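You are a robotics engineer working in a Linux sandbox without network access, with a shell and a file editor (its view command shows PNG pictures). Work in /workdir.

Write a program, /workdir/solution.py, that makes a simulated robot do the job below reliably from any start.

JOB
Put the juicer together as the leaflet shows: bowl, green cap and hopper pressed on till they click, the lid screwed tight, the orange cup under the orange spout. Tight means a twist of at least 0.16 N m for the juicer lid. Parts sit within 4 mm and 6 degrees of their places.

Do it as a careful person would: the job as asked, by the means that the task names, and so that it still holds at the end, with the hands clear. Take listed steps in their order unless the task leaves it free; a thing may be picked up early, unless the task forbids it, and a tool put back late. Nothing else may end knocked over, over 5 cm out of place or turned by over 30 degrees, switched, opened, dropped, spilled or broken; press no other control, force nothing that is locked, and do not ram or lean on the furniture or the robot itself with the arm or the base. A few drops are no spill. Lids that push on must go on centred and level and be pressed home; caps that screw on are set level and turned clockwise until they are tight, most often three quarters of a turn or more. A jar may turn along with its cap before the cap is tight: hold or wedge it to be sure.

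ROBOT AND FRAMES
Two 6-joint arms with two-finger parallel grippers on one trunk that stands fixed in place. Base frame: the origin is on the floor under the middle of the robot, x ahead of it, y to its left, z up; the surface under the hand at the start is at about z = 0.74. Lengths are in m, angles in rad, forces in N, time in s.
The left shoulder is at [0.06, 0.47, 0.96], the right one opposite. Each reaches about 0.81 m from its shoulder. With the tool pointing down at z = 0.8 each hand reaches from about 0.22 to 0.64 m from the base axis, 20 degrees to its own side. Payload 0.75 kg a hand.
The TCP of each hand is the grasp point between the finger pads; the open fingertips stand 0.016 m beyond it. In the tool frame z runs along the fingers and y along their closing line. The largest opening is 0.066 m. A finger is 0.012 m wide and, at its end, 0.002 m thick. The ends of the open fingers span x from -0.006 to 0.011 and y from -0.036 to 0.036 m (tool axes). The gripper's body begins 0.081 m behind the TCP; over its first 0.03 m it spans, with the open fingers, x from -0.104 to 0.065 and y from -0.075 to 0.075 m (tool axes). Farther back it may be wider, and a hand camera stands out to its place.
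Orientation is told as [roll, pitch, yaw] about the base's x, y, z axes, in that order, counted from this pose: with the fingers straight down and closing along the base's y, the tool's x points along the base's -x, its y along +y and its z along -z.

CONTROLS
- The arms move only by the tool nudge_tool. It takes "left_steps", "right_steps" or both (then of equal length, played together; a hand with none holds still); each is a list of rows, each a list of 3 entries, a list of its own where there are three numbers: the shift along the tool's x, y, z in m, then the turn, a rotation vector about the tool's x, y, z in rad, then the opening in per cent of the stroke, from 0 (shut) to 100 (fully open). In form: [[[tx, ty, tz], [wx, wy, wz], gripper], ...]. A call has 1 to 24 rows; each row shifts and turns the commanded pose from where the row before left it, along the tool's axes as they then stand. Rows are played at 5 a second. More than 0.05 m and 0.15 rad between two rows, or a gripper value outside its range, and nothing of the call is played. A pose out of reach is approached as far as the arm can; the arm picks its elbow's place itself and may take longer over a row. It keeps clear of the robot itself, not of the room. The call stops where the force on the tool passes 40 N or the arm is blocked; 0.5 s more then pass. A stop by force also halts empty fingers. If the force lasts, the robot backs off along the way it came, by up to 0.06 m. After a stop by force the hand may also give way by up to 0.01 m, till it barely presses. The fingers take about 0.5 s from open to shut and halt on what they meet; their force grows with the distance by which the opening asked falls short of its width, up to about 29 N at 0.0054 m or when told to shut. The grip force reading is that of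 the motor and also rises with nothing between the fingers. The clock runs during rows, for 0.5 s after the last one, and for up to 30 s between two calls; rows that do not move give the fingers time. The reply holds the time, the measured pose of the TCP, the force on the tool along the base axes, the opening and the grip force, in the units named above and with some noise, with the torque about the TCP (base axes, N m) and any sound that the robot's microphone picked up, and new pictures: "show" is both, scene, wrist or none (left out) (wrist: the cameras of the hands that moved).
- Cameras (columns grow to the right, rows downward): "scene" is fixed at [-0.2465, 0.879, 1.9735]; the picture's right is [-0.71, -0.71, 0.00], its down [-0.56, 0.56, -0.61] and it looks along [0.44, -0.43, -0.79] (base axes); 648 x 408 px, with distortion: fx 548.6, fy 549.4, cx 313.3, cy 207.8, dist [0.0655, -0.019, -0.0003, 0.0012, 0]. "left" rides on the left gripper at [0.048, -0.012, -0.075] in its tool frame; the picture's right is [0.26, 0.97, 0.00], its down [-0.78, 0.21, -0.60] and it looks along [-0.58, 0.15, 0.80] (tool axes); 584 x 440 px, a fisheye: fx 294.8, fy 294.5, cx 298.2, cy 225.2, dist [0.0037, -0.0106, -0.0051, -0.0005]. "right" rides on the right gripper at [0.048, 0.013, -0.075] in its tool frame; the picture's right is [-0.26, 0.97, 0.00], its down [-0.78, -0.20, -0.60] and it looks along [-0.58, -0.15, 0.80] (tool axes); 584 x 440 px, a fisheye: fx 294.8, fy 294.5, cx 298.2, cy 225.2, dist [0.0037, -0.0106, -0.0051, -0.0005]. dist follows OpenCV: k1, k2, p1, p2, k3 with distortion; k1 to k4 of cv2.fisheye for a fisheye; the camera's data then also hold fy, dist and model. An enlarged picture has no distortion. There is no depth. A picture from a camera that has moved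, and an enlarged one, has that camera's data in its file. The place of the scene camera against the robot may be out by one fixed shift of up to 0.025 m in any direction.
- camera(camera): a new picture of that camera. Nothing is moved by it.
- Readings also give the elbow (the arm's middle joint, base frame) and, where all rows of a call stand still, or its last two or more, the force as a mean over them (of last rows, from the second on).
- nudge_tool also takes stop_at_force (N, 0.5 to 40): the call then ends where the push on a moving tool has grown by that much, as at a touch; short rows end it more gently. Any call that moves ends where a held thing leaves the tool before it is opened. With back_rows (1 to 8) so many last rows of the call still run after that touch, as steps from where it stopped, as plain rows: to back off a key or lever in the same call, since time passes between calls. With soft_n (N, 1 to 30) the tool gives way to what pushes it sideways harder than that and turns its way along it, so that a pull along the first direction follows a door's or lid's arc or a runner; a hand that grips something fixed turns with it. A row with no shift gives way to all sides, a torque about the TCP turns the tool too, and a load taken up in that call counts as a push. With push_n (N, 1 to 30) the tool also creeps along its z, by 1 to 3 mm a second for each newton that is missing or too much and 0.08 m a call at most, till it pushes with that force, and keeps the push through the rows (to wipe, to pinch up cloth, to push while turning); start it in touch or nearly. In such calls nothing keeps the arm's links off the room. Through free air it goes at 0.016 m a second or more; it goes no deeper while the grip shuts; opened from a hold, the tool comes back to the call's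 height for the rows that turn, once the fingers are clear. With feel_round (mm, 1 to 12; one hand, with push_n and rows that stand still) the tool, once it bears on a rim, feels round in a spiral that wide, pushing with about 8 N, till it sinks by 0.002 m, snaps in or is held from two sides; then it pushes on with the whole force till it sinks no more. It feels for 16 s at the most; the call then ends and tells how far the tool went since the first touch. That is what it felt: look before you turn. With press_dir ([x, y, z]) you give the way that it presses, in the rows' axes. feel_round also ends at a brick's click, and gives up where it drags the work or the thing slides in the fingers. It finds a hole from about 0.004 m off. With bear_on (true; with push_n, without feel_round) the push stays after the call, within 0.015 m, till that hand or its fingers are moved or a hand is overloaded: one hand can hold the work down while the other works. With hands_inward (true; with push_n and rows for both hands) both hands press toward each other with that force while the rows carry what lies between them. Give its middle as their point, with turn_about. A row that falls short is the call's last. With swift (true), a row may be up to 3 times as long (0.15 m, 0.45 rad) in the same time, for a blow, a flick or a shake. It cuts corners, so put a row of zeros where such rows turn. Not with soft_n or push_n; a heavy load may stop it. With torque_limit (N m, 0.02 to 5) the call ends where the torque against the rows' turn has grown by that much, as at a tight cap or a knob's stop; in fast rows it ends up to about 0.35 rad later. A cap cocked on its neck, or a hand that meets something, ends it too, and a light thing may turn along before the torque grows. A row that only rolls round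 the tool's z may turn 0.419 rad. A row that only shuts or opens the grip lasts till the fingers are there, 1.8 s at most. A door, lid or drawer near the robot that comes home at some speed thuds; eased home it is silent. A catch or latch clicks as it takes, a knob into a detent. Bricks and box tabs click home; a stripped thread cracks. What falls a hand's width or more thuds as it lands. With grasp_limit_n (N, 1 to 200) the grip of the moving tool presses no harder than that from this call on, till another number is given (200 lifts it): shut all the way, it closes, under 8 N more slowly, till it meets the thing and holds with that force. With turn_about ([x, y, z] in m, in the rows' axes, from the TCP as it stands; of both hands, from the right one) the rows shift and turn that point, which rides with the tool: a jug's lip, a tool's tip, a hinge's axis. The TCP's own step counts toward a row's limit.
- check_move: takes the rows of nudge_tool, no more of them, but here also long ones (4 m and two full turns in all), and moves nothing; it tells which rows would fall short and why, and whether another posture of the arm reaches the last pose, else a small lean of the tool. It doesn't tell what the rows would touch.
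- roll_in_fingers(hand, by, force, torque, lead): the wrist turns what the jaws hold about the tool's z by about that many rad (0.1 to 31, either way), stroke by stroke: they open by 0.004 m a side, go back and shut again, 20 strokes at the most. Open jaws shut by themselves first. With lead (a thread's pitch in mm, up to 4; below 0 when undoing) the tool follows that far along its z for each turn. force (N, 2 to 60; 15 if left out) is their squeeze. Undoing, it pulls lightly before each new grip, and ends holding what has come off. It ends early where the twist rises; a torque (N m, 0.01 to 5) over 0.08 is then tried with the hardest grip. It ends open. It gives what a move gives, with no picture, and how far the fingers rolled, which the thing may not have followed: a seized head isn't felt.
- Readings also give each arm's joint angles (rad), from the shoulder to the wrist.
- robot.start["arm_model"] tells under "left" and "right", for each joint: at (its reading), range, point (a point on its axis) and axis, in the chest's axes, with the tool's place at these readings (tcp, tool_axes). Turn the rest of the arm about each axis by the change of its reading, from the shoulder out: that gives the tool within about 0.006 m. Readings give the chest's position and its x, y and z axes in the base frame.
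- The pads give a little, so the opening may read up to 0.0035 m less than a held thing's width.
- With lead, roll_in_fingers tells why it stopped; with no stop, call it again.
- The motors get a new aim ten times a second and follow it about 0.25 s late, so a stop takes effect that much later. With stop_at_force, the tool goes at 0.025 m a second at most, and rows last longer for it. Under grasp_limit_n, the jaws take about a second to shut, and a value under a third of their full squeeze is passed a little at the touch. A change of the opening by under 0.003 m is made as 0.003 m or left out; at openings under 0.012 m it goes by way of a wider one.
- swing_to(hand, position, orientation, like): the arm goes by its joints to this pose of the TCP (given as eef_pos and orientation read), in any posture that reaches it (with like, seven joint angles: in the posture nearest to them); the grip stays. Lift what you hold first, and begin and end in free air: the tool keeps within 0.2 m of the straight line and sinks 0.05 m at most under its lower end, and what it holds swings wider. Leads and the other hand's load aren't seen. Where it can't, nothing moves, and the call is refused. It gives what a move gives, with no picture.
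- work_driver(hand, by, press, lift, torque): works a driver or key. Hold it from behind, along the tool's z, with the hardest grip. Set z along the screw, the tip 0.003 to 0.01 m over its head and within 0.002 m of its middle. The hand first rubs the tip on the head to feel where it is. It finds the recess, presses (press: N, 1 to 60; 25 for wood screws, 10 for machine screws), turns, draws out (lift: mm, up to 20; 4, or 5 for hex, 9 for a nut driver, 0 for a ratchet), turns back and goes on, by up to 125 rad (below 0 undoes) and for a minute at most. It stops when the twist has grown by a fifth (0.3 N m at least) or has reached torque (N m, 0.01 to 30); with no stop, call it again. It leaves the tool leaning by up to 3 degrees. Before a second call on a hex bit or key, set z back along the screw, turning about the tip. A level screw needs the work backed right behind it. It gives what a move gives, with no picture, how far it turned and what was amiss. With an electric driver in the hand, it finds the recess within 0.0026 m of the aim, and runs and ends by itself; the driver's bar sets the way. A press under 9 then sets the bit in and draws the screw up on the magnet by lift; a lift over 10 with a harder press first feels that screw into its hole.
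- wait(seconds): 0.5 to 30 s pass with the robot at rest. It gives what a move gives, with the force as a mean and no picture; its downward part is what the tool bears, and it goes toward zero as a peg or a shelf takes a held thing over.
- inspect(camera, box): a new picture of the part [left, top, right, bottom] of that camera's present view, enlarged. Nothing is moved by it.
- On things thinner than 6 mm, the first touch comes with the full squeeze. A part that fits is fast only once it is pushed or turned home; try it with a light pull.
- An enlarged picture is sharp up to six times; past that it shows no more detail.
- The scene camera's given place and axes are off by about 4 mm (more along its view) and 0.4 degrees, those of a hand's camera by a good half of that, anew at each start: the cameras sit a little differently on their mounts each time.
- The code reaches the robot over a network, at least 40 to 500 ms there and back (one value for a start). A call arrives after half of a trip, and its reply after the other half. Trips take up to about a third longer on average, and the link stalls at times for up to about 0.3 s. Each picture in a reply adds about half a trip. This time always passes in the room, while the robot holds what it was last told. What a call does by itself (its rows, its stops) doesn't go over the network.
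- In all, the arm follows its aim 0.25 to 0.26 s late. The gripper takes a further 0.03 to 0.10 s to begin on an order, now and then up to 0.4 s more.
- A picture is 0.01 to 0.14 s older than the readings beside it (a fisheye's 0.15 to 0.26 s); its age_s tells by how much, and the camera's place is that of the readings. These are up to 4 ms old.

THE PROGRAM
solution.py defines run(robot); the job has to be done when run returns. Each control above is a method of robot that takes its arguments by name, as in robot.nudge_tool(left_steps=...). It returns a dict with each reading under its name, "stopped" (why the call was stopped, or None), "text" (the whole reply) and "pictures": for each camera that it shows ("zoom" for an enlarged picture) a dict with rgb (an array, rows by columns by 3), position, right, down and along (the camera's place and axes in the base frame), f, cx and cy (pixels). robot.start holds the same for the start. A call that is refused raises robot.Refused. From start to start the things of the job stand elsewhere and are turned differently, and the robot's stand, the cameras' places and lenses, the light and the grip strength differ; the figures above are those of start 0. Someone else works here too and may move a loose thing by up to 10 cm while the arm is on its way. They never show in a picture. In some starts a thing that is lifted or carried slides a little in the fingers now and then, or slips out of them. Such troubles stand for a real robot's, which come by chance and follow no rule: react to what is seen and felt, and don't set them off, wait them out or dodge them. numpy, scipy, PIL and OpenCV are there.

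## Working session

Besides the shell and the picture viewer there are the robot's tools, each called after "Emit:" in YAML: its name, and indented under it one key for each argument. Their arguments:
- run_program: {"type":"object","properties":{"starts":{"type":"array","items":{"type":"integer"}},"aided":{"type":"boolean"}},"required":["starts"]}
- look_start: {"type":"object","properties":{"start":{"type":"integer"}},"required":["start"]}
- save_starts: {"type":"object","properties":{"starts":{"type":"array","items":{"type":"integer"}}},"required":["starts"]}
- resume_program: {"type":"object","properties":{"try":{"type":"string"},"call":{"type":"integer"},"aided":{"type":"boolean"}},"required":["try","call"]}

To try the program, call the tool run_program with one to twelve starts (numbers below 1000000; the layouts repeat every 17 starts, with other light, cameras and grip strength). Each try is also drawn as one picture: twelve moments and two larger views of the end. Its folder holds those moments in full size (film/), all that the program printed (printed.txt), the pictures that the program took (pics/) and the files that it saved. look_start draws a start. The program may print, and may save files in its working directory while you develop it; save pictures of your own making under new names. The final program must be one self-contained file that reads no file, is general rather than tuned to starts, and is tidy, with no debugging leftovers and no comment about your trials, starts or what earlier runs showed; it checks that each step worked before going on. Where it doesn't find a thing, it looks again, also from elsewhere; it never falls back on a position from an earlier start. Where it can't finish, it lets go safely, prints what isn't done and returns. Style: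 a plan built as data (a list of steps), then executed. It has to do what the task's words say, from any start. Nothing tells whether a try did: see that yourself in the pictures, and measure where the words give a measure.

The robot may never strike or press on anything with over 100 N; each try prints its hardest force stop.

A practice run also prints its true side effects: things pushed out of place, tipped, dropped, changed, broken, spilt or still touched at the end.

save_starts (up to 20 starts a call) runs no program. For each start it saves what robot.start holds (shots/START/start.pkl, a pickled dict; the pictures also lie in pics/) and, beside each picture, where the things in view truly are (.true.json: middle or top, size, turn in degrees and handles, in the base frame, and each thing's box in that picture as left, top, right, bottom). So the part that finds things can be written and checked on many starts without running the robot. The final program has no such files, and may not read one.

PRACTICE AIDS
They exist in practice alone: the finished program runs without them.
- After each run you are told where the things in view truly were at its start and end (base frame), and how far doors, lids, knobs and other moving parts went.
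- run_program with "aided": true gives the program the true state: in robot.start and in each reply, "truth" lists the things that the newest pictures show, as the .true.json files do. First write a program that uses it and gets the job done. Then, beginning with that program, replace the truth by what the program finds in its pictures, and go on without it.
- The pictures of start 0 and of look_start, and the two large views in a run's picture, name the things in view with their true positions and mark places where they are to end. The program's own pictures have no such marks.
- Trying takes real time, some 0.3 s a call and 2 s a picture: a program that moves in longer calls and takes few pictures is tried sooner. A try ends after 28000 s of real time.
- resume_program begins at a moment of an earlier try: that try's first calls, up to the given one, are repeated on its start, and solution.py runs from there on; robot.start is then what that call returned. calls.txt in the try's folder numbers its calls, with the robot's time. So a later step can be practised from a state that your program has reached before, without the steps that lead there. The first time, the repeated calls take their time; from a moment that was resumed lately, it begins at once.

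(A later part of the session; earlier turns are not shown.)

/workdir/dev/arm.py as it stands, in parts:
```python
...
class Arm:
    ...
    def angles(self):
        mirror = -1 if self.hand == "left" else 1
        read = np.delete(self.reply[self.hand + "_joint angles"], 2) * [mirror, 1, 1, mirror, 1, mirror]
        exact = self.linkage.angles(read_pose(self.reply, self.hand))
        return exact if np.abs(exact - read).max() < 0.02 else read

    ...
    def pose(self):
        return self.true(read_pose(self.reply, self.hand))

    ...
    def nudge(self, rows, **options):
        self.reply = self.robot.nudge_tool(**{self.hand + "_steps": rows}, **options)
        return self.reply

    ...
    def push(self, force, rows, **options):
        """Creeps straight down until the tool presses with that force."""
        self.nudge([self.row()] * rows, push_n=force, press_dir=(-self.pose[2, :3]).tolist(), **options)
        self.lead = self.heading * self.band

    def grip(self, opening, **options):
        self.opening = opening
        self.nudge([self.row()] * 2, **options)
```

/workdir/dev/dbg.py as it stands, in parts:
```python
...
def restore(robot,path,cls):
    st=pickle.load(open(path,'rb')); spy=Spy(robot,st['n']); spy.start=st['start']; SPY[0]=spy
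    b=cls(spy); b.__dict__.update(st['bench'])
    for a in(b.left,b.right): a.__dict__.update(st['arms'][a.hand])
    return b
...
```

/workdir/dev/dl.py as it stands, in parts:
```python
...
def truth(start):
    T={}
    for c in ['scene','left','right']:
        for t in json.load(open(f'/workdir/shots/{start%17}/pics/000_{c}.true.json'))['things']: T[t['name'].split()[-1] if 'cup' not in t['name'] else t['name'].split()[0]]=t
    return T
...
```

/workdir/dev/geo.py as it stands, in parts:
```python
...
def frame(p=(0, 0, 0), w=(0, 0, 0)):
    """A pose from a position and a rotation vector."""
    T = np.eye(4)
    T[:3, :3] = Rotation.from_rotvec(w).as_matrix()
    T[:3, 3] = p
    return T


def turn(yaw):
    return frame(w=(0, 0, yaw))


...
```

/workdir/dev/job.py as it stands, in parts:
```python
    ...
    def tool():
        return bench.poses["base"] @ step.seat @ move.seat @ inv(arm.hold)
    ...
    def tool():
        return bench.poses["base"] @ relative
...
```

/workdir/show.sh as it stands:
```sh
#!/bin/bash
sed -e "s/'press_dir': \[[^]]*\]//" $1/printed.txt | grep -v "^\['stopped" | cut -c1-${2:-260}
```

```bash
cd /workdir; tail -2 runs/012_start3/calls.txt; cat > solution.py <<'E'
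import sys; sys.path.insert(0,'/workdir/dev')
from job import *
import dbg
from dbg import state
def run(robot):
    b=dbg.restore(robot,'/workdir/runs/012_start3/state_lid_down.pkl',Bench); arm=b.left; tool=b.tool; spy=b.robot
    def tr(tag):
        spy.camera(camera='left'); t=spy.truth['lid']; r=arm.reply
        print(tag,'q5',round(arm.angles[5],2),(arm.pose[:3,3]-tool[:3,3])*1000,'F',r['left_wrist_force'],'T',r['left_wrist_torque'],'w',arm.width,'| lid',t['centre'],t['yaw'],t['tilt'],t['foot_top_z'],'base',spy.truth['base']['yaw'])
    axis=arm.hold[:3,3]; print(axis*1000, arm.hold[:3,2])
    for stroke in range(4):
        while arm.angles[5]<2.2:
            r=arm.nudge([arm.row(turn(0.12))]*6,push_n=4,torque_limit=0.3,turn_about=[axis[0],axis[1],0]); tr('turn')
            if r['stopped']: 
                r=arm.nudge([arm.row(turn(0.03))]*6,push_n=4,torque_limit=0.3,turn_about=[axis[0],axis[1],0]); tr('turn')
                arm.grip(0.06); tr('open'); return
        arm.grip(0.06); tr('open')
        arm.nudge([arm.row(turn(-0.4))]*12); tr('back')
        arm.grip(0); tr('shut')
E
```

```text
231 308.1 s nudge_tool
232 308.2 s camera
```

Emit:
resume_program:
  try: "012_start3"
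  call: 231
  aided: true

```text
start 3: the program ran to its end; ended at 329 s after 22 calls; force stops 0; side effects: none; picture: runs/013_start3/film.png
truly, at the start (base frame, m): juicer base middle [0.346, 0.349, 0.802], turned -4.0 degrees; juice cup middle [0.363, -0.088, 0.779], turned 126.0 degrees; pulp cup middle [0.238, -0.048, 0.779], turned 116.0 degrees; wiper frame middle [0.433, 0.764, 0.775], turned 45.0 degrees; juicer strainer middle [0.409, 0.091, 0.782], turned 107.0 degrees; juicer auger middle [0.282, 0.175, 0.787], turned -178.0 degrees; food pusher middle [0.383, 0.203, 0.786], turned 29.0 degrees; juicer bowl middle [0.255, 0.634, 0.77], turned 94.0 degrees; drip stop cap middle [0.452, 0.201, 0.751], turned -76.0 degrees; juicer lid middle [0.496, 0.551, 0.792], turned 107.0 degrees; juicer hopper middle [0.567, -0.096, 0.758], turned -133.0 degrees
truly, at the end (base frame, m): juicer base middle [0.335, 0.299, 0.802], turned -5.0 degrees; juice cup middle [0.452, 0.287, 0.791], turned 62.0 degrees; pulp cup middle [0.217, 0.309, 0.791], turned 100.0 degrees; wiper frame middle [0.335, 0.3, 0.875], turned -22.0 degrees; juicer strainer middle [0.335, 0.298, 0.882], turned 123.0 degrees; juicer auger middle [0.336, 0.298, 0.891], turned 131.0 degrees; food pusher middle [0.382, 0.199, 0.786], turned 29.0 degrees; juicer bowl middle [0.339, 0.311, 0.865], turned -6.0 degrees; drip stop cap middle [0.426, 0.29, 0.874], turned -37.0 degrees; juicer lid middle [0.335, 0.299, 0.938], turned -149.0 degrees; juicer hopper middle [0.567, -0.096, 0.758], turned -133.0 degrees; juicer leaflet middle [0.721, 0.245, 0.873], turned -88.0 degrees
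[ 1.2  1.3 92.1] [-0.  0. -1.]
turn q5 0.73 [1.  0.3 3.5] F [7.7, -0.3, 1.7] T [-0.01, 0.75, 0.06] w 0.044 | lid [0.335, 0.299, 0.941] 30.0 0 [0.888, 0.993] base -5.0
turn q5 1.45 [0.6 0.2 2.9] F [3.3, 0.6, -0.9] T [-0.36, -0.67, 0.11] w 0.044 | lid [0.335, 0.299, 0.94] -11.0 0 [0.888, 0.993] base -5.0
turn q5 2.17 [0.3 0.6 2.1] F [4.7, 0.5, -0.2] T [-0.54, -0.36, 0.03] w 0.044 | lid [0.335, 0.299, 0.939] -53.0 0 [0.887, 0.992] base -5.0
turn q5 2.9 [0.3 1.1 1.4] F [3.5, -0.1, 1.0] T [-0.24, -0.09, 0.04] w 0.044 | lid [0.335, 0.299, 0.939] -94.0 0 [0.886, 0.991] base -5.0
open q5 2.9 [-0.4  0.7  1.2] F [1.6, 0.4, 1.2] T [-0.07, -0.12, 0.0] w 0.0599 | lid [0.335, 0.299, 0.939] -94.0 0 [0.886, 0.991] base -5.0
back q5 -1.88 [-2.3  0.7  0.3] F [0.7, -1.1, 1.0] T [0.05, 0.0, -0.01] w 0.0599 | lid [0.335, 0.299, 0.939] -94.0 0 [0.886, 0.991] base -5.0
   [244 t=322.3] nudge_tool {} heard: pop
shut q5 -1.89 [-0.4  0.8 -0.1] F [2.1, -0.1, 0.4] T [-0.26, -0.49, 0.03] w 0.044 | lid [0.334, 0.299, 0.939] -93.0 0 [0.886, 0.991] base -5.0
turn q5 -1.2 [-0.8  1.  -0.5] F [-1.5, 2.1, 0.1] T [-0.42, -0.63, 0.17] w 0.044 | lid [0.334, 0.299, 0.938] -133.0 0 [0.885, 0.991] base -5.0
   [248 t=326.0] nudge_tool {'push_n': 4, 'torque_limit': 0.3, 'turn_about': [np.float64(0.0011605900378135192), np.float64(0.001250331273928991), 0]} stopped in row 5 (left hand): the torque grew by the amount asked; the commanded pose is now the measured one
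turn q5 -0.84 [-1.   0.7 -1.8] F [0.4, -0.7, -0.1] T [-0.16, 0.01, -0.3] w 0.044 | lid [0.334, 0.299, 0.938] -148.0 0 [0.885, 0.99] base -5.0
   [250 t=327.7] nudge_tool {'push_n': 4, 'torque_limit': 0.3, 'turn_about': [np.float64(0.0011605900378135192), np.float64(0.001250331273928991), 0]} stopped in row 5 (left hand): the torque grew by the amount asked; the commanded pose is now the measured one
turn q5 -0.81 [-0.6  0.7 -2. ] F [-2.0, 0.0, 0.3] T [-0.14, -0.22, 0.03] w 0.044 | lid [0.335, 0.299, 0.938] -149.0 0 [0.885, 0.99] base -5.0
open q5 -0.81 [-0.6  0.7 -1.9] F [-0.9, 0.8, -1.2] T [-0.08, -0.11, 0.03] w 0.0599 | lid [0.335, 0.299, 0.938] -149.0 0 [0.885, 0.99] base -5.0
```

```bash
cd /workdir; ./show.sh runs/013_start3 330
```

```text
[ 1.2  1.3 92.1] [-0.  0. -1.]
turn q5 0.73 [1.  0.3 3.5] F [7.7, -0.3, 1.7] T [-0.01, 0.75, 0.06] w 0.044 | lid [0.335, 0.299, 0.941] 30.0 0 [0.888, 0.993] base -5.0
turn q5 1.45 [0.6 0.2 2.9] F [3.3, 0.6, -0.9] T [-0.36, -0.67, 0.11] w 0.044 | lid [0.335, 0.299, 0.94] -11.0 0 [0.888, 0.993] base -5.0
turn q5 2.17 [0.3 0.6 2.1] F [4.7, 0.5, -0.2] T [-0.54, -0.36, 0.03] w 0.044 | lid [0.335, 0.299, 0.939] -53.0 0 [0.887, 0.992] base -5.0
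turn q5 2.9 [0.3 1.1 1.4] F [3.5, -0.1, 1.0] T [-0.24, -0.09, 0.04] w 0.044 | lid [0.335, 0.299, 0.939] -94.0 0 [0.886, 0.991] base -5.0
open q5 2.9 [-0.4  0.7  1.2] F [1.6, 0.4, 1.2] T [-0.07, -0.12, 0.0] w 0.0599 | lid [0.335, 0.299, 0.939] -94.0 0 [0.886, 0.991] base -5.0
back q5 -1.88 [-2.3  0.7  0.3] F [0.7, -1.1, 1.0] T [0.05, 0.0, -0.01] w 0.0599 | lid [0.335, 0.299, 0.939] -94.0 0 [0.886, 0.991] base -5.0
   [244 t=322.3] nudge_tool {} heard: pop
shut q5 -1.89 [-0.4  0.8 -0.1] F [2.1, -0.1, 0.4] T [-0.26, -0.49, 0.03] w 0.044 | lid [0.334, 0.299, 0.939] -93.0 0 [0.886, 0.991] base -5.0
turn q5 -1.2 [-0.8  1.  -0.5] F [-1.5, 2.1, 0.1] T [-0.42, -0.63, 0.17] w 0.044 | lid [0.334, 0.299, 0.938] -133.0 0 [0.885, 0.991] base -5.0
   [248 t=326.0] nudge_tool {'push_n': 4, 'torque_limit': 0.3, 'turn_about': [np.float64(0.0011605900378135192), np.float64(0.001250331273928991), 0]} stopped in row 5 (left hand): the torque grew by the amount asked; the commanded pose is now the measured one
turn q5 -0.84 [-1.   0.7 -1.8] F [0.4, -0.7, -0.1] T [-0.16, 0.01, -0.3] w 0.044 | lid [0.334, 0.299, 0.938] -148.0 0 [0.885, 0.99] base -5.0
   [250 t=327.7] nudge_tool {'push_n': 4, 'torque_limit': 0.3, 'turn_about': [np.float64(0.0011605900378135192), np.float64(0.001250331273928991), 0]} stopped in row 5 (left hand): the torque grew by the amount asked; the commanded pose is now the measured one
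turn q5 -0.81 [-0.6  0.7 -2. ] F [-2.0, 0.0, 0.3] T [-0.14, -0.22, 0.03] w 0.044 | lid [0.335, 0.299, 0.938] -149.0 0 [0.885, 0.99] base -5.0
open q5 -0.81 [-0.6  0.7 -1.9] F [-0.9, 0.8, -1.2] T [-0.08, -0.11, 0.03] w 0.0599 | lid [0.335, 0.299, 0.938] -149.0 0 [0.885, 0.99] base -5.0
```

```bash
cd /workdir; cat > solution.py <<'E'
import sys; sys.path.insert(0,'/workdir/dev')
from job import *
import dbg
from dbg import state
def run(robot):
    b=dbg.restore(robot,'/workdir/runs/012_start3/state_lid_down.pkl',Bench); arm=b.left; tool=b.tool; spy=b.robot
    def tr(tag):
        spy.camera(camera='left'); t=spy.truth['lid']; r=arm.reply
        print(tag,'q5',round(arm.angles[5],2),(arm.pose[:3,3]-tool[:3,3])*1000,'F',r['left_wrist_force'],'T',r['left_wrist_torque'],'| lid',t['yaw'],t['tilt'],t['foot_top_z'],'bowl',spy.truth['bowl']['foot_top_z'],spy.truth['bowl']['yaw'],spy.truth['cap']['foot_top_z'])
    axis=[float(a) for a in arm.hold[:3,3]]
    arm.reply=robot.start; tr('now')
    for f in (10,20,28):
        arm.push(f,6); tr('push')
    for k in range(3):
        r=arm.nudge([arm.row(turn(0.08))]*12,push_n=6,soft_n=3,torque_limit=0.3,turn_about=[axis[0],axis[1],0]); tr('turn')
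        if r['stopped']: break
    for k in range(8):
        r=arm.nudge([arm.row(turn(0.03)),arm.row(),arm.row()]); tr('creep'); print(r['left_mean force'])
    arm.grip(0.06); tr('open')
E
```

```text
(no output)
```

Emit:
resume_program:
  try: "013_start3"
  call: 244
  aided: true

```text
start 3: the program ran to its end; ended at 347 s after 29 calls; force stops 0; side effects: none; picture: runs/014_start3/film.png
truly, at the start (base frame, m): juicer base middle [0.346, 0.349, 0.802], turned -4.0 degrees; juice cup middle [0.363, -0.088, 0.779], turned 126.0 degrees; pulp cup middle [0.238, -0.048, 0.779], turned 116.0 degrees; wiper frame middle [0.433, 0.764, 0.775], turned 45.0 degrees; juicer strainer middle [0.409, 0.091, 0.782], turned 107.0 degrees; juicer auger middle [0.282, 0.175, 0.787], turned -178.0 degrees; food pusher middle [0.383, 0.203, 0.786], turned 29.0 degrees; juicer bowl middle [0.255, 0.634, 0.77], turned 94.0 degrees; drip stop cap middle [0.452, 0.201, 0.751], turned -76.0 degrees; juicer lid middle [0.496, 0.551, 0.792], turned 107.0 degrees; juicer hopper middle [0.567, -0.096, 0.758], turned -133.0 degrees
truly, at the end (base frame, m): juicer base middle [0.335, 0.299, 0.802], turned -5.0 degrees; juice cup middle [0.452, 0.287, 0.791], turned 62.0 degrees; pulp cup middle [0.217, 0.309, 0.791], turned 100.0 degrees; wiper frame middle [0.334, 0.299, 0.875], turned -23.0 degrees; juicer strainer middle [0.334, 0.298, 0.882], turned 122.0 degrees; juicer auger middle [0.335, 0.297, 0.891], turned 130.0 degrees; food pusher middle [0.382, 0.199, 0.786], turned 29.0 degrees; juicer bowl middle [0.338, 0.31, 0.865], turned -7.0 degrees; drip stop cap middle [0.425, 0.288, 0.874], turned -38.0 degrees; juicer lid middle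 [0.334, 0.299, 0.938], turned -150.0 degrees; juicer hopper middle [0.567, -0.096, 0.758], turned -133.0 degrees; juicer leaflet middle [0.721, 0.245, 0.873], turned -88.0 degrees
 [1.1, -0.4, -0.3] T [-0.26, -0.48, 0.0] | lid -93.0 0 [0.886, 0.991] bowl [0.835, 0.895] -5.0 [0.863, 0.885]
push q5 -1.9 [-0.2  1.  -0.4] F [0.1, 1.2, 11.5] T [0.14, -0.19, -0.02] | lid -93.0 0 [0.886, 0.991] bowl [0.835, 0.895] -5.0 [0.863, 0.885]
push q5 -1.89 [-0.5  1.2 -0.9] F [1.6, 0.8, 23.4] T [0.28, 0.42, -0.1] | lid -93.0 0 [0.886, 0.991] bowl [0.835, 0.895] -5.0 [0.863, 0.885]
push q5 -1.89 [-0.5  1.  -2.6] F [-1.8, 3.5, 29.7] T [0.27, 0.45, -0.09] | lid -92.0 0 [0.886, 0.991] bowl [0.835, 0.895] -5.0 [0.863, 0.885]
turn q5 -0.97 [-0.7  1.  -3.5] F [-0.4, 4.2, 14.1] T [0.0, -0.07, 0.32] | lid -145.0 0 [0.885, 0.99] bowl [0.835, 0.895] -7.0 [0.863, 0.885]
   [241 t=333.6] nudge_tool {'push_n': 6, 'soft_n': 3, 'torque_limit': 0.3, 'turn_about': [0.0011605900378135192, 0.001250331273928991, 0]} stopped in row 4 (left hand): the torque grew by the amount asked; the commanded pose is now the measured one
turn q5 -0.82 [-2.2  0.5 -3.9] F [-0.8, -0.1, 0.1] T [-0.19, 0.01, -0.19] | lid -148.0 0 [0.885, 0.99] bowl [0.835, 0.895] -5.0 [0.863, 0.885]
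creep q5 -0.81 [-2.1  0.5 -3.9] F [2.9, -1.3, 5.8] T [0.25, 0.29, 0.18] | lid -149.0 0 [0.885, 0.99] bowl [0.835, 0.895] -5.0 [0.863, 0.885]
[2.46, -1.49, 5.01]
creep q5 -0.79 [-2.   0.6 -3.9] F [1.6, -1.4, 5.1] T [0.15, 0.24, 0.22] | lid -150.0 0 [0.885, 0.99] bowl [0.835, 0.895] -7.0 [0.863, 0.885]
[2.55, -1.65, 4.88]
creep q5 -0.78 [-2.1  0.6 -4. ] F [-1.7, -0.8, 6.3] T [0.26, 0.01, 0.61] | lid -150.0 0 [0.885, 0.99] bowl [0.835, 0.895] -7.0 [0.863, 0.885]
[-1.52, -1.26, 4.45]
creep q5 -0.77 [-2.2  0.7 -3.9] F [-2.8, -1.3, 2.1] T [0.09, 0.02, 0.86] | lid -150.0 0 [0.885, 0.99] bowl [0.835, 0.895] -7.0 [0.863, 0.885]
[-2.88, 0.09, 2.38]
creep q5 -0.74 [-2.4  0.6 -3.9] F [-4.2, 0.6, 0.7] T [0.03, -0.07, 0.85] | lid -150.0 0 [0.885, 0.99] bowl [0.835, 0.895] -7.0 [0.863, 0.885]
[-4.39, 1.04, 1.47]
creep q5 -0.71 [-3.   0.6 -3.8] F [-4.3, 1.3, 2.9] T [0.08, -0.07, 0.8] | lid -150.0 0 [0.885, 0.99] bowl [0.835, 0.895] -7.0 [0.863, 0.885]
[-5.05, 1.09, 2.58]
creep q5 -0.68 [-3.2  0.6 -3.8] F [-2.8, 0.2, 5.2] T [0.02, 0.05, 0.82] | lid -150.0 0 [0.885, 0.99] bowl [0.835, 0.895] -7.0 [0.863, 0.885]
[-4.3, 1.43, 5.15]
creep q5 -0.65 [-3.5  0.6 -3.8] F [-5.1, 1.2, 5.0] T [0.05, 0.05, 0.75] | lid -150.0 0 [0.885, 0.991] bowl [0.835, 0.895] -7.0 [0.863, 0.885]
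[-5.78, 1.68, 5.23]
open q5 -0.59 [-3.2  0.9 -3.7] F [-1.3, 0.1, 0.3] T [0.03, 0.13, -0.01] | lid -150.0 0 [0.885, 0.99] bowl [0.835, 0.895] -7.0 [0.863, 0.885]
```

```bash
cd /workdir; sed -n '238,246p' runs/013_start3/calls.txt; cat > solution.py <<'E'
import sys; sys.path.insert(0,'/workdir/dev')
from job import *
import dbg
from dbg import state
def run(robot):
    b=dbg.restore(robot,'/workdir/runs/012_start3/state_lid_down.pkl',Bench); arm=b.left; tool=b.tool; spy=b.robot
    def tr(tag):
        spy.camera(camera='left'); t=spy.truth['lid']; r=arm.reply
        print(tag,(arm.pose[:3,3]-tool[:3,3])*1000,'F',r['left_wrist_force'],'| lid',t['foot_top_z'],'bowl',spy.truth['bowl']['foot_top_z'],'base',spy.truth['base']['foot_top_z'])
    arm.reply=robot.start; tr('now')
    for k in range(9):
        arm.nudge([arm.row(frame((0,0,-0.002))),arm.row()]); tr('pull')
    for f in (6,12,20,28):
        arm.push(f,8); tr('push')
E
```

```text
238 316.4 s nudge_tool
239 316.5 s camera
240 317.6 s nudge_tool
241 317.7 s camera
242 320.8 s nudge_tool
243 321.0 s camera
244 322.3 s nudge_tool
245 322.4 s camera
246 324.3 s nudge_tool
```

Emit:
resume_program:
  try: "013_start3"
  call: 244
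  aided: true

```text
start 3: the program ran to its end; ended at 343 s after 27 calls; force stops 0; side effects: jc lid is still touched; picture: runs/015_start3/film.png
truly, at the start (base frame, m): juicer base middle [0.346, 0.349, 0.802], turned -4.0 degrees; juice cup middle [0.363, -0.088, 0.779], turned 126.0 degrees; pulp cup middle [0.238, -0.048, 0.779], turned 116.0 degrees; wiper frame middle [0.433, 0.764, 0.775], turned 45.0 degrees; juicer strainer middle [0.409, 0.091, 0.782], turned 107.0 degrees; juicer auger middle [0.282, 0.175, 0.787], turned -178.0 degrees; food pusher middle [0.383, 0.203, 0.786], turned 29.0 degrees; juicer bowl middle [0.255, 0.634, 0.77], turned 94.0 degrees; drip stop cap middle [0.452, 0.201, 0.751], turned -76.0 degrees; juicer lid middle [0.496, 0.551, 0.792], turned 107.0 degrees; juicer hopper middle [0.567, -0.096, 0.758], turned -133.0 degrees
truly, at the end (base frame, m): juicer base middle [0.335, 0.299, 0.802], turned -5.0 degrees; juice cup middle [0.452, 0.287, 0.791], turned 62.0 degrees; pulp cup middle [0.217, 0.309, 0.791], turned 100.0 degrees; wiper frame middle [0.334, 0.299, 0.875], turned -22.0 degrees; juicer strainer middle [0.334, 0.297, 0.882], turned 123.0 degrees; juicer auger middle [0.335, 0.297, 0.891], turned 131.0 degrees; food pusher middle [0.382, 0.199, 0.786], turned 29.0 degrees; juicer bowl middle [0.339, 0.31, 0.865], turned -6.0 degrees; drip stop cap middle [0.426, 0.29, 0.874], turned -37.0 degrees; juicer lid middle [0.335, 0.298, 0.939], turned -92.0 degrees; juicer hopper middle [0.567, -0.096, 0.758], turned -133.0 degrees; juicer leaflet middle [0.721, 0.245, 0.873], turned -88.0 degrees
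now [-0.3  0.8 -0. ] F [1.1, -0.4, -0.3] | lid [0.886, 0.991] bowl [0.835, 0.895] base [0.74, 0.865]
pull [-0.4  0.9  0.1] F [0.7, 0.3, -3.6] | lid [0.886, 0.991] bowl [0.835, 0.895] base [0.74, 0.865]
pull [-0.6  1.1  0.3] F [1.4, -1.3, -5.8] | lid [0.886, 0.992] bowl [0.835, 0.896] base [0.74, 0.865]
pull [-0.3  1.6  1.9] F [1.8, -2.0, -0.8] | lid [0.887, 0.994] bowl [0.836, 0.898] base [0.74, 0.865]
pull [-0.5  1.7  2.3] F [1.7, -1.3, -5.3] | lid [0.887, 0.994] bowl [0.836, 0.898] base [0.74, 0.865]
pull [-0.8  2.6  3.7] F [-0.3, 0.3, -8.2] | lid [0.889, 0.996] bowl [0.837, 0.9] base [0.74, 0.865]
pull [-0.9  2.7  4.1] F [2.0, -0.2, -9.9] | lid [0.889, 0.996] bowl [0.837, 0.9] base [0.74, 0.865]
pull [-1.   2.5  7.1] F [0.2, 0.3, -10.8] | lid [0.892, 0.999] bowl [0.84, 0.903] base [0.74, 0.865]
pull [-0.8  2.2  8.1] F [1.3, -0.6, -10.2] | lid [0.893, 1.0] bowl [0.841, 0.904] base [0.74, 0.865]
pull [-0.4  2.2  9.2] F [1.6, -1.6, -10.8] | lid [0.894, 1.001] bowl [0.843, 0.905] base [0.74, 0.865]
push [-0.   0.5  1.1] F [3.1, -0.7, 12.1] | lid [0.887, 0.992] bowl [0.836, 0.896] base [0.74, 0.865]
push [0.3 0.4 1. ] F [3.7, -2.0, 15.2] | lid [0.887, 0.992] bowl [0.836, 0.896] base [0.74, 0.865]
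push [ 0.8  0.5 -0.6] F [1.2, 0.6, 22.8] | lid [0.886, 0.991] bowl [0.835, 0.895] base [0.74, 0.865]
push [ 0.7  0.3 -1.9] F [-0.9, 3.4, 30.4] | lid [0.886, 0.991] bowl [0.835, 0.895] base [0.74, 0.865]
```

Emit:
resume_program:
  try: "013_start3"
  call: 238
  aided: true

```text
start 3: the program ran to its end; ended at 337 s after 27 calls; force stops 0; side effects: jc lid is still touched; picture: runs/016_start3/film.png
truly, at the start (base frame, m): juicer base middle [0.346, 0.349, 0.802], turned -4.0 degrees; juice cup middle [0.363, -0.088, 0.779], turned 126.0 degrees; pulp cup middle [0.238, -0.048, 0.779], turned 116.0 degrees; wiper frame middle [0.433, 0.764, 0.775], turned 45.0 degrees; juicer strainer middle [0.409, 0.091, 0.782], turned 107.0 degrees; juicer auger middle [0.282, 0.175, 0.787], turned -178.0 degrees; food pusher middle [0.383, 0.203, 0.786], turned 29.0 degrees; juicer bowl middle [0.255, 0.634, 0.77], turned 94.0 degrees; drip stop cap middle [0.452, 0.201, 0.751], turned -76.0 degrees; juicer lid middle [0.496, 0.551, 0.792], turned 107.0 degrees; juicer hopper middle [0.567, -0.096, 0.758], turned -133.0 degrees
truly, at the end (base frame, m): juicer base middle [0.333, 0.3, 0.802], turned -5.0 degrees; juice cup middle [0.45, 0.291, 0.791], turned 61.0 degrees; pulp cup middle [0.216, 0.31, 0.791], turned 100.0 degrees; wiper frame middle [0.334, 0.3, 0.875], turned -21.0 degrees; juicer strainer middle [0.333, 0.299, 0.882], turned 122.0 degrees; juicer auger middle [0.334, 0.299, 0.891], turned 131.0 degrees; food pusher middle [0.382, 0.199, 0.786], turned 29.0 degrees; juicer bowl middle [0.338, 0.311, 0.865], turned -5.0 degrees; drip stop cap middle [0.425, 0.292, 0.874], turned -36.0 degrees; juicer lid middle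 [0.334, 0.3, 0.939], turned -95.0 degrees; juicer hopper middle [0.567, -0.096, 0.758], turned -133.0 degrees; juicer leaflet middle [0.721, 0.245, 0.873], turned -88.0 degrees
now [0.6 1.1 1.4] F [2.7, -0.5, 0.4] | lid [0.886, 0.991] bowl [0.835, 0.895] base [0.74, 0.865]
pull [0.6 1.2 1.4] F [4.0, -2.2, 0.2] | lid [0.886, 0.991] bowl [0.835, 0.895] base [0.74, 0.865]
pull [0.5 1.3 1.5] F [4.5, -2.2, -6.4] | lid [0.886, 0.991] bowl [0.835, 0.895] base [0.74, 0.865]
pull [0.4 1.3 1.5] F [3.6, -2.0, -11.3] | lid [0.886, 0.991] bowl [0.835, 0.895] base [0.74, 0.865]
pull [-0.4  1.4  1.8] F [4.6, -3.4, -15.0] | lid [0.886, 0.992] bowl [0.835, 0.896] base [0.74, 0.865]
pull [-1.2  1.6  2.6] F [3.1, -0.8, -16.8] | lid [0.887, 0.993] bowl [0.835, 0.897] base [0.74, 0.867]
pull [-1.7  2.   3.2] F [2.4, -2.0, -16.9] | lid [0.887, 0.993] bowl [0.835, 0.898] base [0.74, 0.868]
pull [-2.9  2.5  3.9] F [0.3, -0.5, -20.7] | lid [0.887, 0.994] bowl [0.835, 0.899] base [0.739, 0.869]
pull [-3.4  2.8  4. ] F [-1.6, 0.9, -22.7] | lid [0.887, 0.995] bowl [0.835, 0.899] base [0.739, 0.87]
   [249 t=327.4] nudge_tool {} heard: pop
pull [-3.8  3.1  6.6] F [-1.6, 0.3, -9.1] | lid [0.89, 0.997] bowl [0.838, 0.902] base [0.74, 0.865]
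push [-1.   1.8  2.7] F [0.6, 0.6, 9.1] | lid [0.887, 0.992] bowl [0.836, 0.896] base [0.74, 0.865]
push [-0.8  1.8  2.5] F [1.1, 0.4, 12.8] | lid [0.887, 0.992] bowl [0.836, 0.896] base [0.74, 0.865]
push [-0.7  2.2  1. ] F [-3.6, 4.6, 21.9] | lid [0.886, 0.991] bowl [0.835, 0.895] base [0.74, 0.865]
push [-0.5  2.3  0.7] F [-4.7, 6.4, 27.5] | lid [0.886, 0.991] bowl [0.835, 0.895] base [0.74, 0.865]
```

```bash
cd /workdir; ./show.sh runs/015_start3; ./show.sh runs/016_start3
```

```text
now [-0.3  0.8 -0. ] F [1.1, -0.4, -0.3] | lid [0.886, 0.991] bowl [0.835, 0.895] base [0.74, 0.865]
pull [-0.4  0.9  0.1] F [0.7, 0.3, -3.6] | lid [0.886, 0.991] bowl [0.835, 0.895] base [0.74, 0.865]
pull [-0.6  1.1  0.3] F [1.4, -1.3, -5.8] | lid [0.886, 0.992] bowl [0.835, 0.896] base [0.74, 0.865]
pull [-0.3  1.6  1.9] F [1.8, -2.0, -0.8] | lid [0.887, 0.994] bowl [0.836, 0.898] base [0.74, 0.865]
pull [-0.5  1.7  2.3] F [1.7, -1.3, -5.3] | lid [0.887, 0.994] bowl [0.836, 0.898] base [0.74, 0.865]
pull [-0.8  2.6  3.7] F [-0.3, 0.3, -8.2] | lid [0.889, 0.996] bowl [0.837, 0.9] base [0.74, 0.865]
pull [-0.9  2.7  4.1] F [2.0, -0.2, -9.9] | lid [0.889, 0.996] bowl [0.837, 0.9] base [0.74, 0.865]
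pull [-1.   2.5  7.1] F [0.2, 0.3, -10.8] | lid [0.892, 0.999] bowl [0.84, 0.903] base [0.74, 0.865]
pull [-0.8  2.2  8.1] F [1.3, -0.6, -10.2] | lid [0.893, 1.0] bowl [0.841, 0.904] base [0.74, 0.865]
pull [-0.4  2.2  9.2] F [1.6, -1.6, -10.8] | lid [0.894, 1.001] bowl [0.843, 0.905] base [0.74, 0.865]
push [-0.   0.5  1.1] F [3.1, -0.7, 12.1] | lid [0.887, 0.992] bowl [0.836, 0.896] base [0.74, 0.865]
push [0.3 0.4 1. ] F [3.7, -2.0, 15.2] | lid [0.887, 0.992] bowl [0.836, 0.896] base [0.74, 0.865]
push [ 0.8  0.5 -0.6] F [1.2, 0.6, 22.8] | lid [0.886, 0.991] bowl [0.835, 0.895] base [0.74, 0.865]
push [ 0.7  0.3 -1.9] F [-0.9, 3.4, 30.4] | lid [0.886, 0.991] bowl [0.835, 0.895] base [0.74, 0.865]
now [0.6 1.1 1.4] F [2.7, -0.5, 0.4] | lid [0.886, 0.991] bowl [0.835, 0.895] base [0.74, 0.865]
pull [0.6 1.2 1.4] F [4.0, -2.2, 0.2] | lid [0.886, 0.991] bowl [0.835, 0.895] base [0.74, 0.865]
pull [0.5 1.3 1.5] F [4.5, -2.2, -6.4] | lid [0.886, 0.991] bowl [0.835, 0.895] base [0.74, 0.865]
pull [0.4 1.3 1.5] F [3.6, -2.0, -11.3] | lid [0.886, 0.991] bowl [0.835, 0.895] base [0.74, 0.865]
pull [-0.4  1.4  1.8] F [4.6, -3.4, -15.0] | lid [0.886, 0.992] bowl [0.835, 0.896] base [0.74, 0.865]
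pull [-1.2  1.6  2.6] F [3.1, -0.8, -16.8] | lid [0.887, 0.993] bowl [0.835, 0.897] base [0.74, 0.867]
pull [-1.7  2.   3.2] F [2.4, -2.0, -16.9] | lid [0.887, 0.993] bowl [0.835, 0.898] base [0.74, 0.868]
pull [-2.9  2.5  3.9] F [0.3, -0.5, -20.7] | lid [0.887, 0.994] bowl [0.835, 0.899] base [0.739, 0.869]
pull [-3.4  2.8  4. ] F [-1.6, 0.9, -22.7] | lid [0.887, 0.995] bowl [0.835, 0.899] base [0.739, 0.87]
   [249 t=327.4] nudge_tool {} heard: pop
pull [-3.8  3.1  6.6] F [-1.6, 0.3, -9.1] | lid [0.89, 0.997] bowl [0.838, 0.902] base [0.74, 0.865]
push [-1.   1.8  2.7] F [0.6, 0.6, 9.1] | lid [0.887, 0.992] bowl [0.836, 0.896] base [0.74, 0.865]
push [-0.8  1.8  2.5] F [1.1, 0.4, 12.8] | lid [0.887, 0.992] bowl [0.836, 0.896] base [0.74, 0.865]
push [-0.7  2.2  1. ] F [-3.6, 4.6, 21.9] | lid [0.886, 0.991] bowl [0.835, 0.895] base [0.74, 0.865]
push [-0.5  2.3  0.7] F [-4.7, 6.4, 27.5] | lid [0.886, 0.991] bowl [0.835, 0.895] base [0.74, 0.865]
```

```bash
cd /workdir; ls; ls dev; ls runs; wc -l dev/*.py; cat solution.py
```

```text
dev
mm.py
mont.py
pics
runs
shots
show.sh
solution.py
start0
v
__pycache__
_a.py
arm.py
armerr.py
bench.py
bundle.py
dbg.py
dl.py
err_12.pkl
err_21.pkl
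err_4.pkl
fit_auger.pkl
fit_base.pkl
fit_bowl.pkl
fit_cap.pkl
fit_frame.pkl
fit_hopper.pkl
fit_juice.pkl
fit_lid.pkl
fit_pulp.pkl
fit_pusher.pkl
fit_strainer.pkl
fmask.py
fric.py
geo.py
job.py
kin.py
parts.py
plan.py
rzmap.py
shapefit.py
shapes0.py
shapes1.py
side.py
vis.py
002_start1
003_start11
004_start11
005_start10
005_start12
005_start7
006_start12
006_start4
007_start12
007_start21
007_start4
008_start17
008_start18
008_start19
008_start20
008_start22
008_start23
008_start24
008_start25
008_start26
008_start27
008_start28
008_start29
009_start3
010_start3
011_start3
012_start3
013_start3
014_start3
015_start3
016_start3
   17 dev/_a.py
  215 dev/arm.py
   23 dev/armerr.py
   73 dev/bench.py
   64 dev/bundle.py
   60 dev/dbg.py
   56 dev/dl.py
   13 dev/fmask.py
   19 dev/fric.py
  226 dev/geo.py
  130 dev/job.py
   58 dev/kin.py
   46 dev/parts.py
  131 dev/plan.py
   21 dev/rzmap.py
  110 dev/shapefit.py
   41 dev/shapes0.py
   29 dev/shapes1.py
   15 dev/side.py
  165 dev/vis.py
 1512 total
import sys; sys.path.insert(0,'/workdir/dev')
from job import *
import dbg
from dbg import state
def run(robot):
    b=dbg.restore(robot,'/workdir/runs/012_start3/state_lid_down.pkl',Bench); arm=b.left; tool=b.tool; spy=b.robot
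    def tr(tag):
        spy.camera(camera='left'); t=spy.truth['lid']; r=arm.reply
        print(tag,(arm.pose[:3,3]-tool[:3,3])*1000,'F',r['left_wrist_force'],'| lid',t['foot_top_z'],'bowl',spy.truth['bowl']['foot_top_z'],'base',spy.truth['base']['foot_top_z'])
    arm.reply=robot.start; tr('now')
    for k in range(9):
        arm.nudge([arm.row(frame((0,0,-0.002))),arm.row()]); tr('pull')
    for f in (6,12,20,28):
        arm.push(f,8); tr('push')
```

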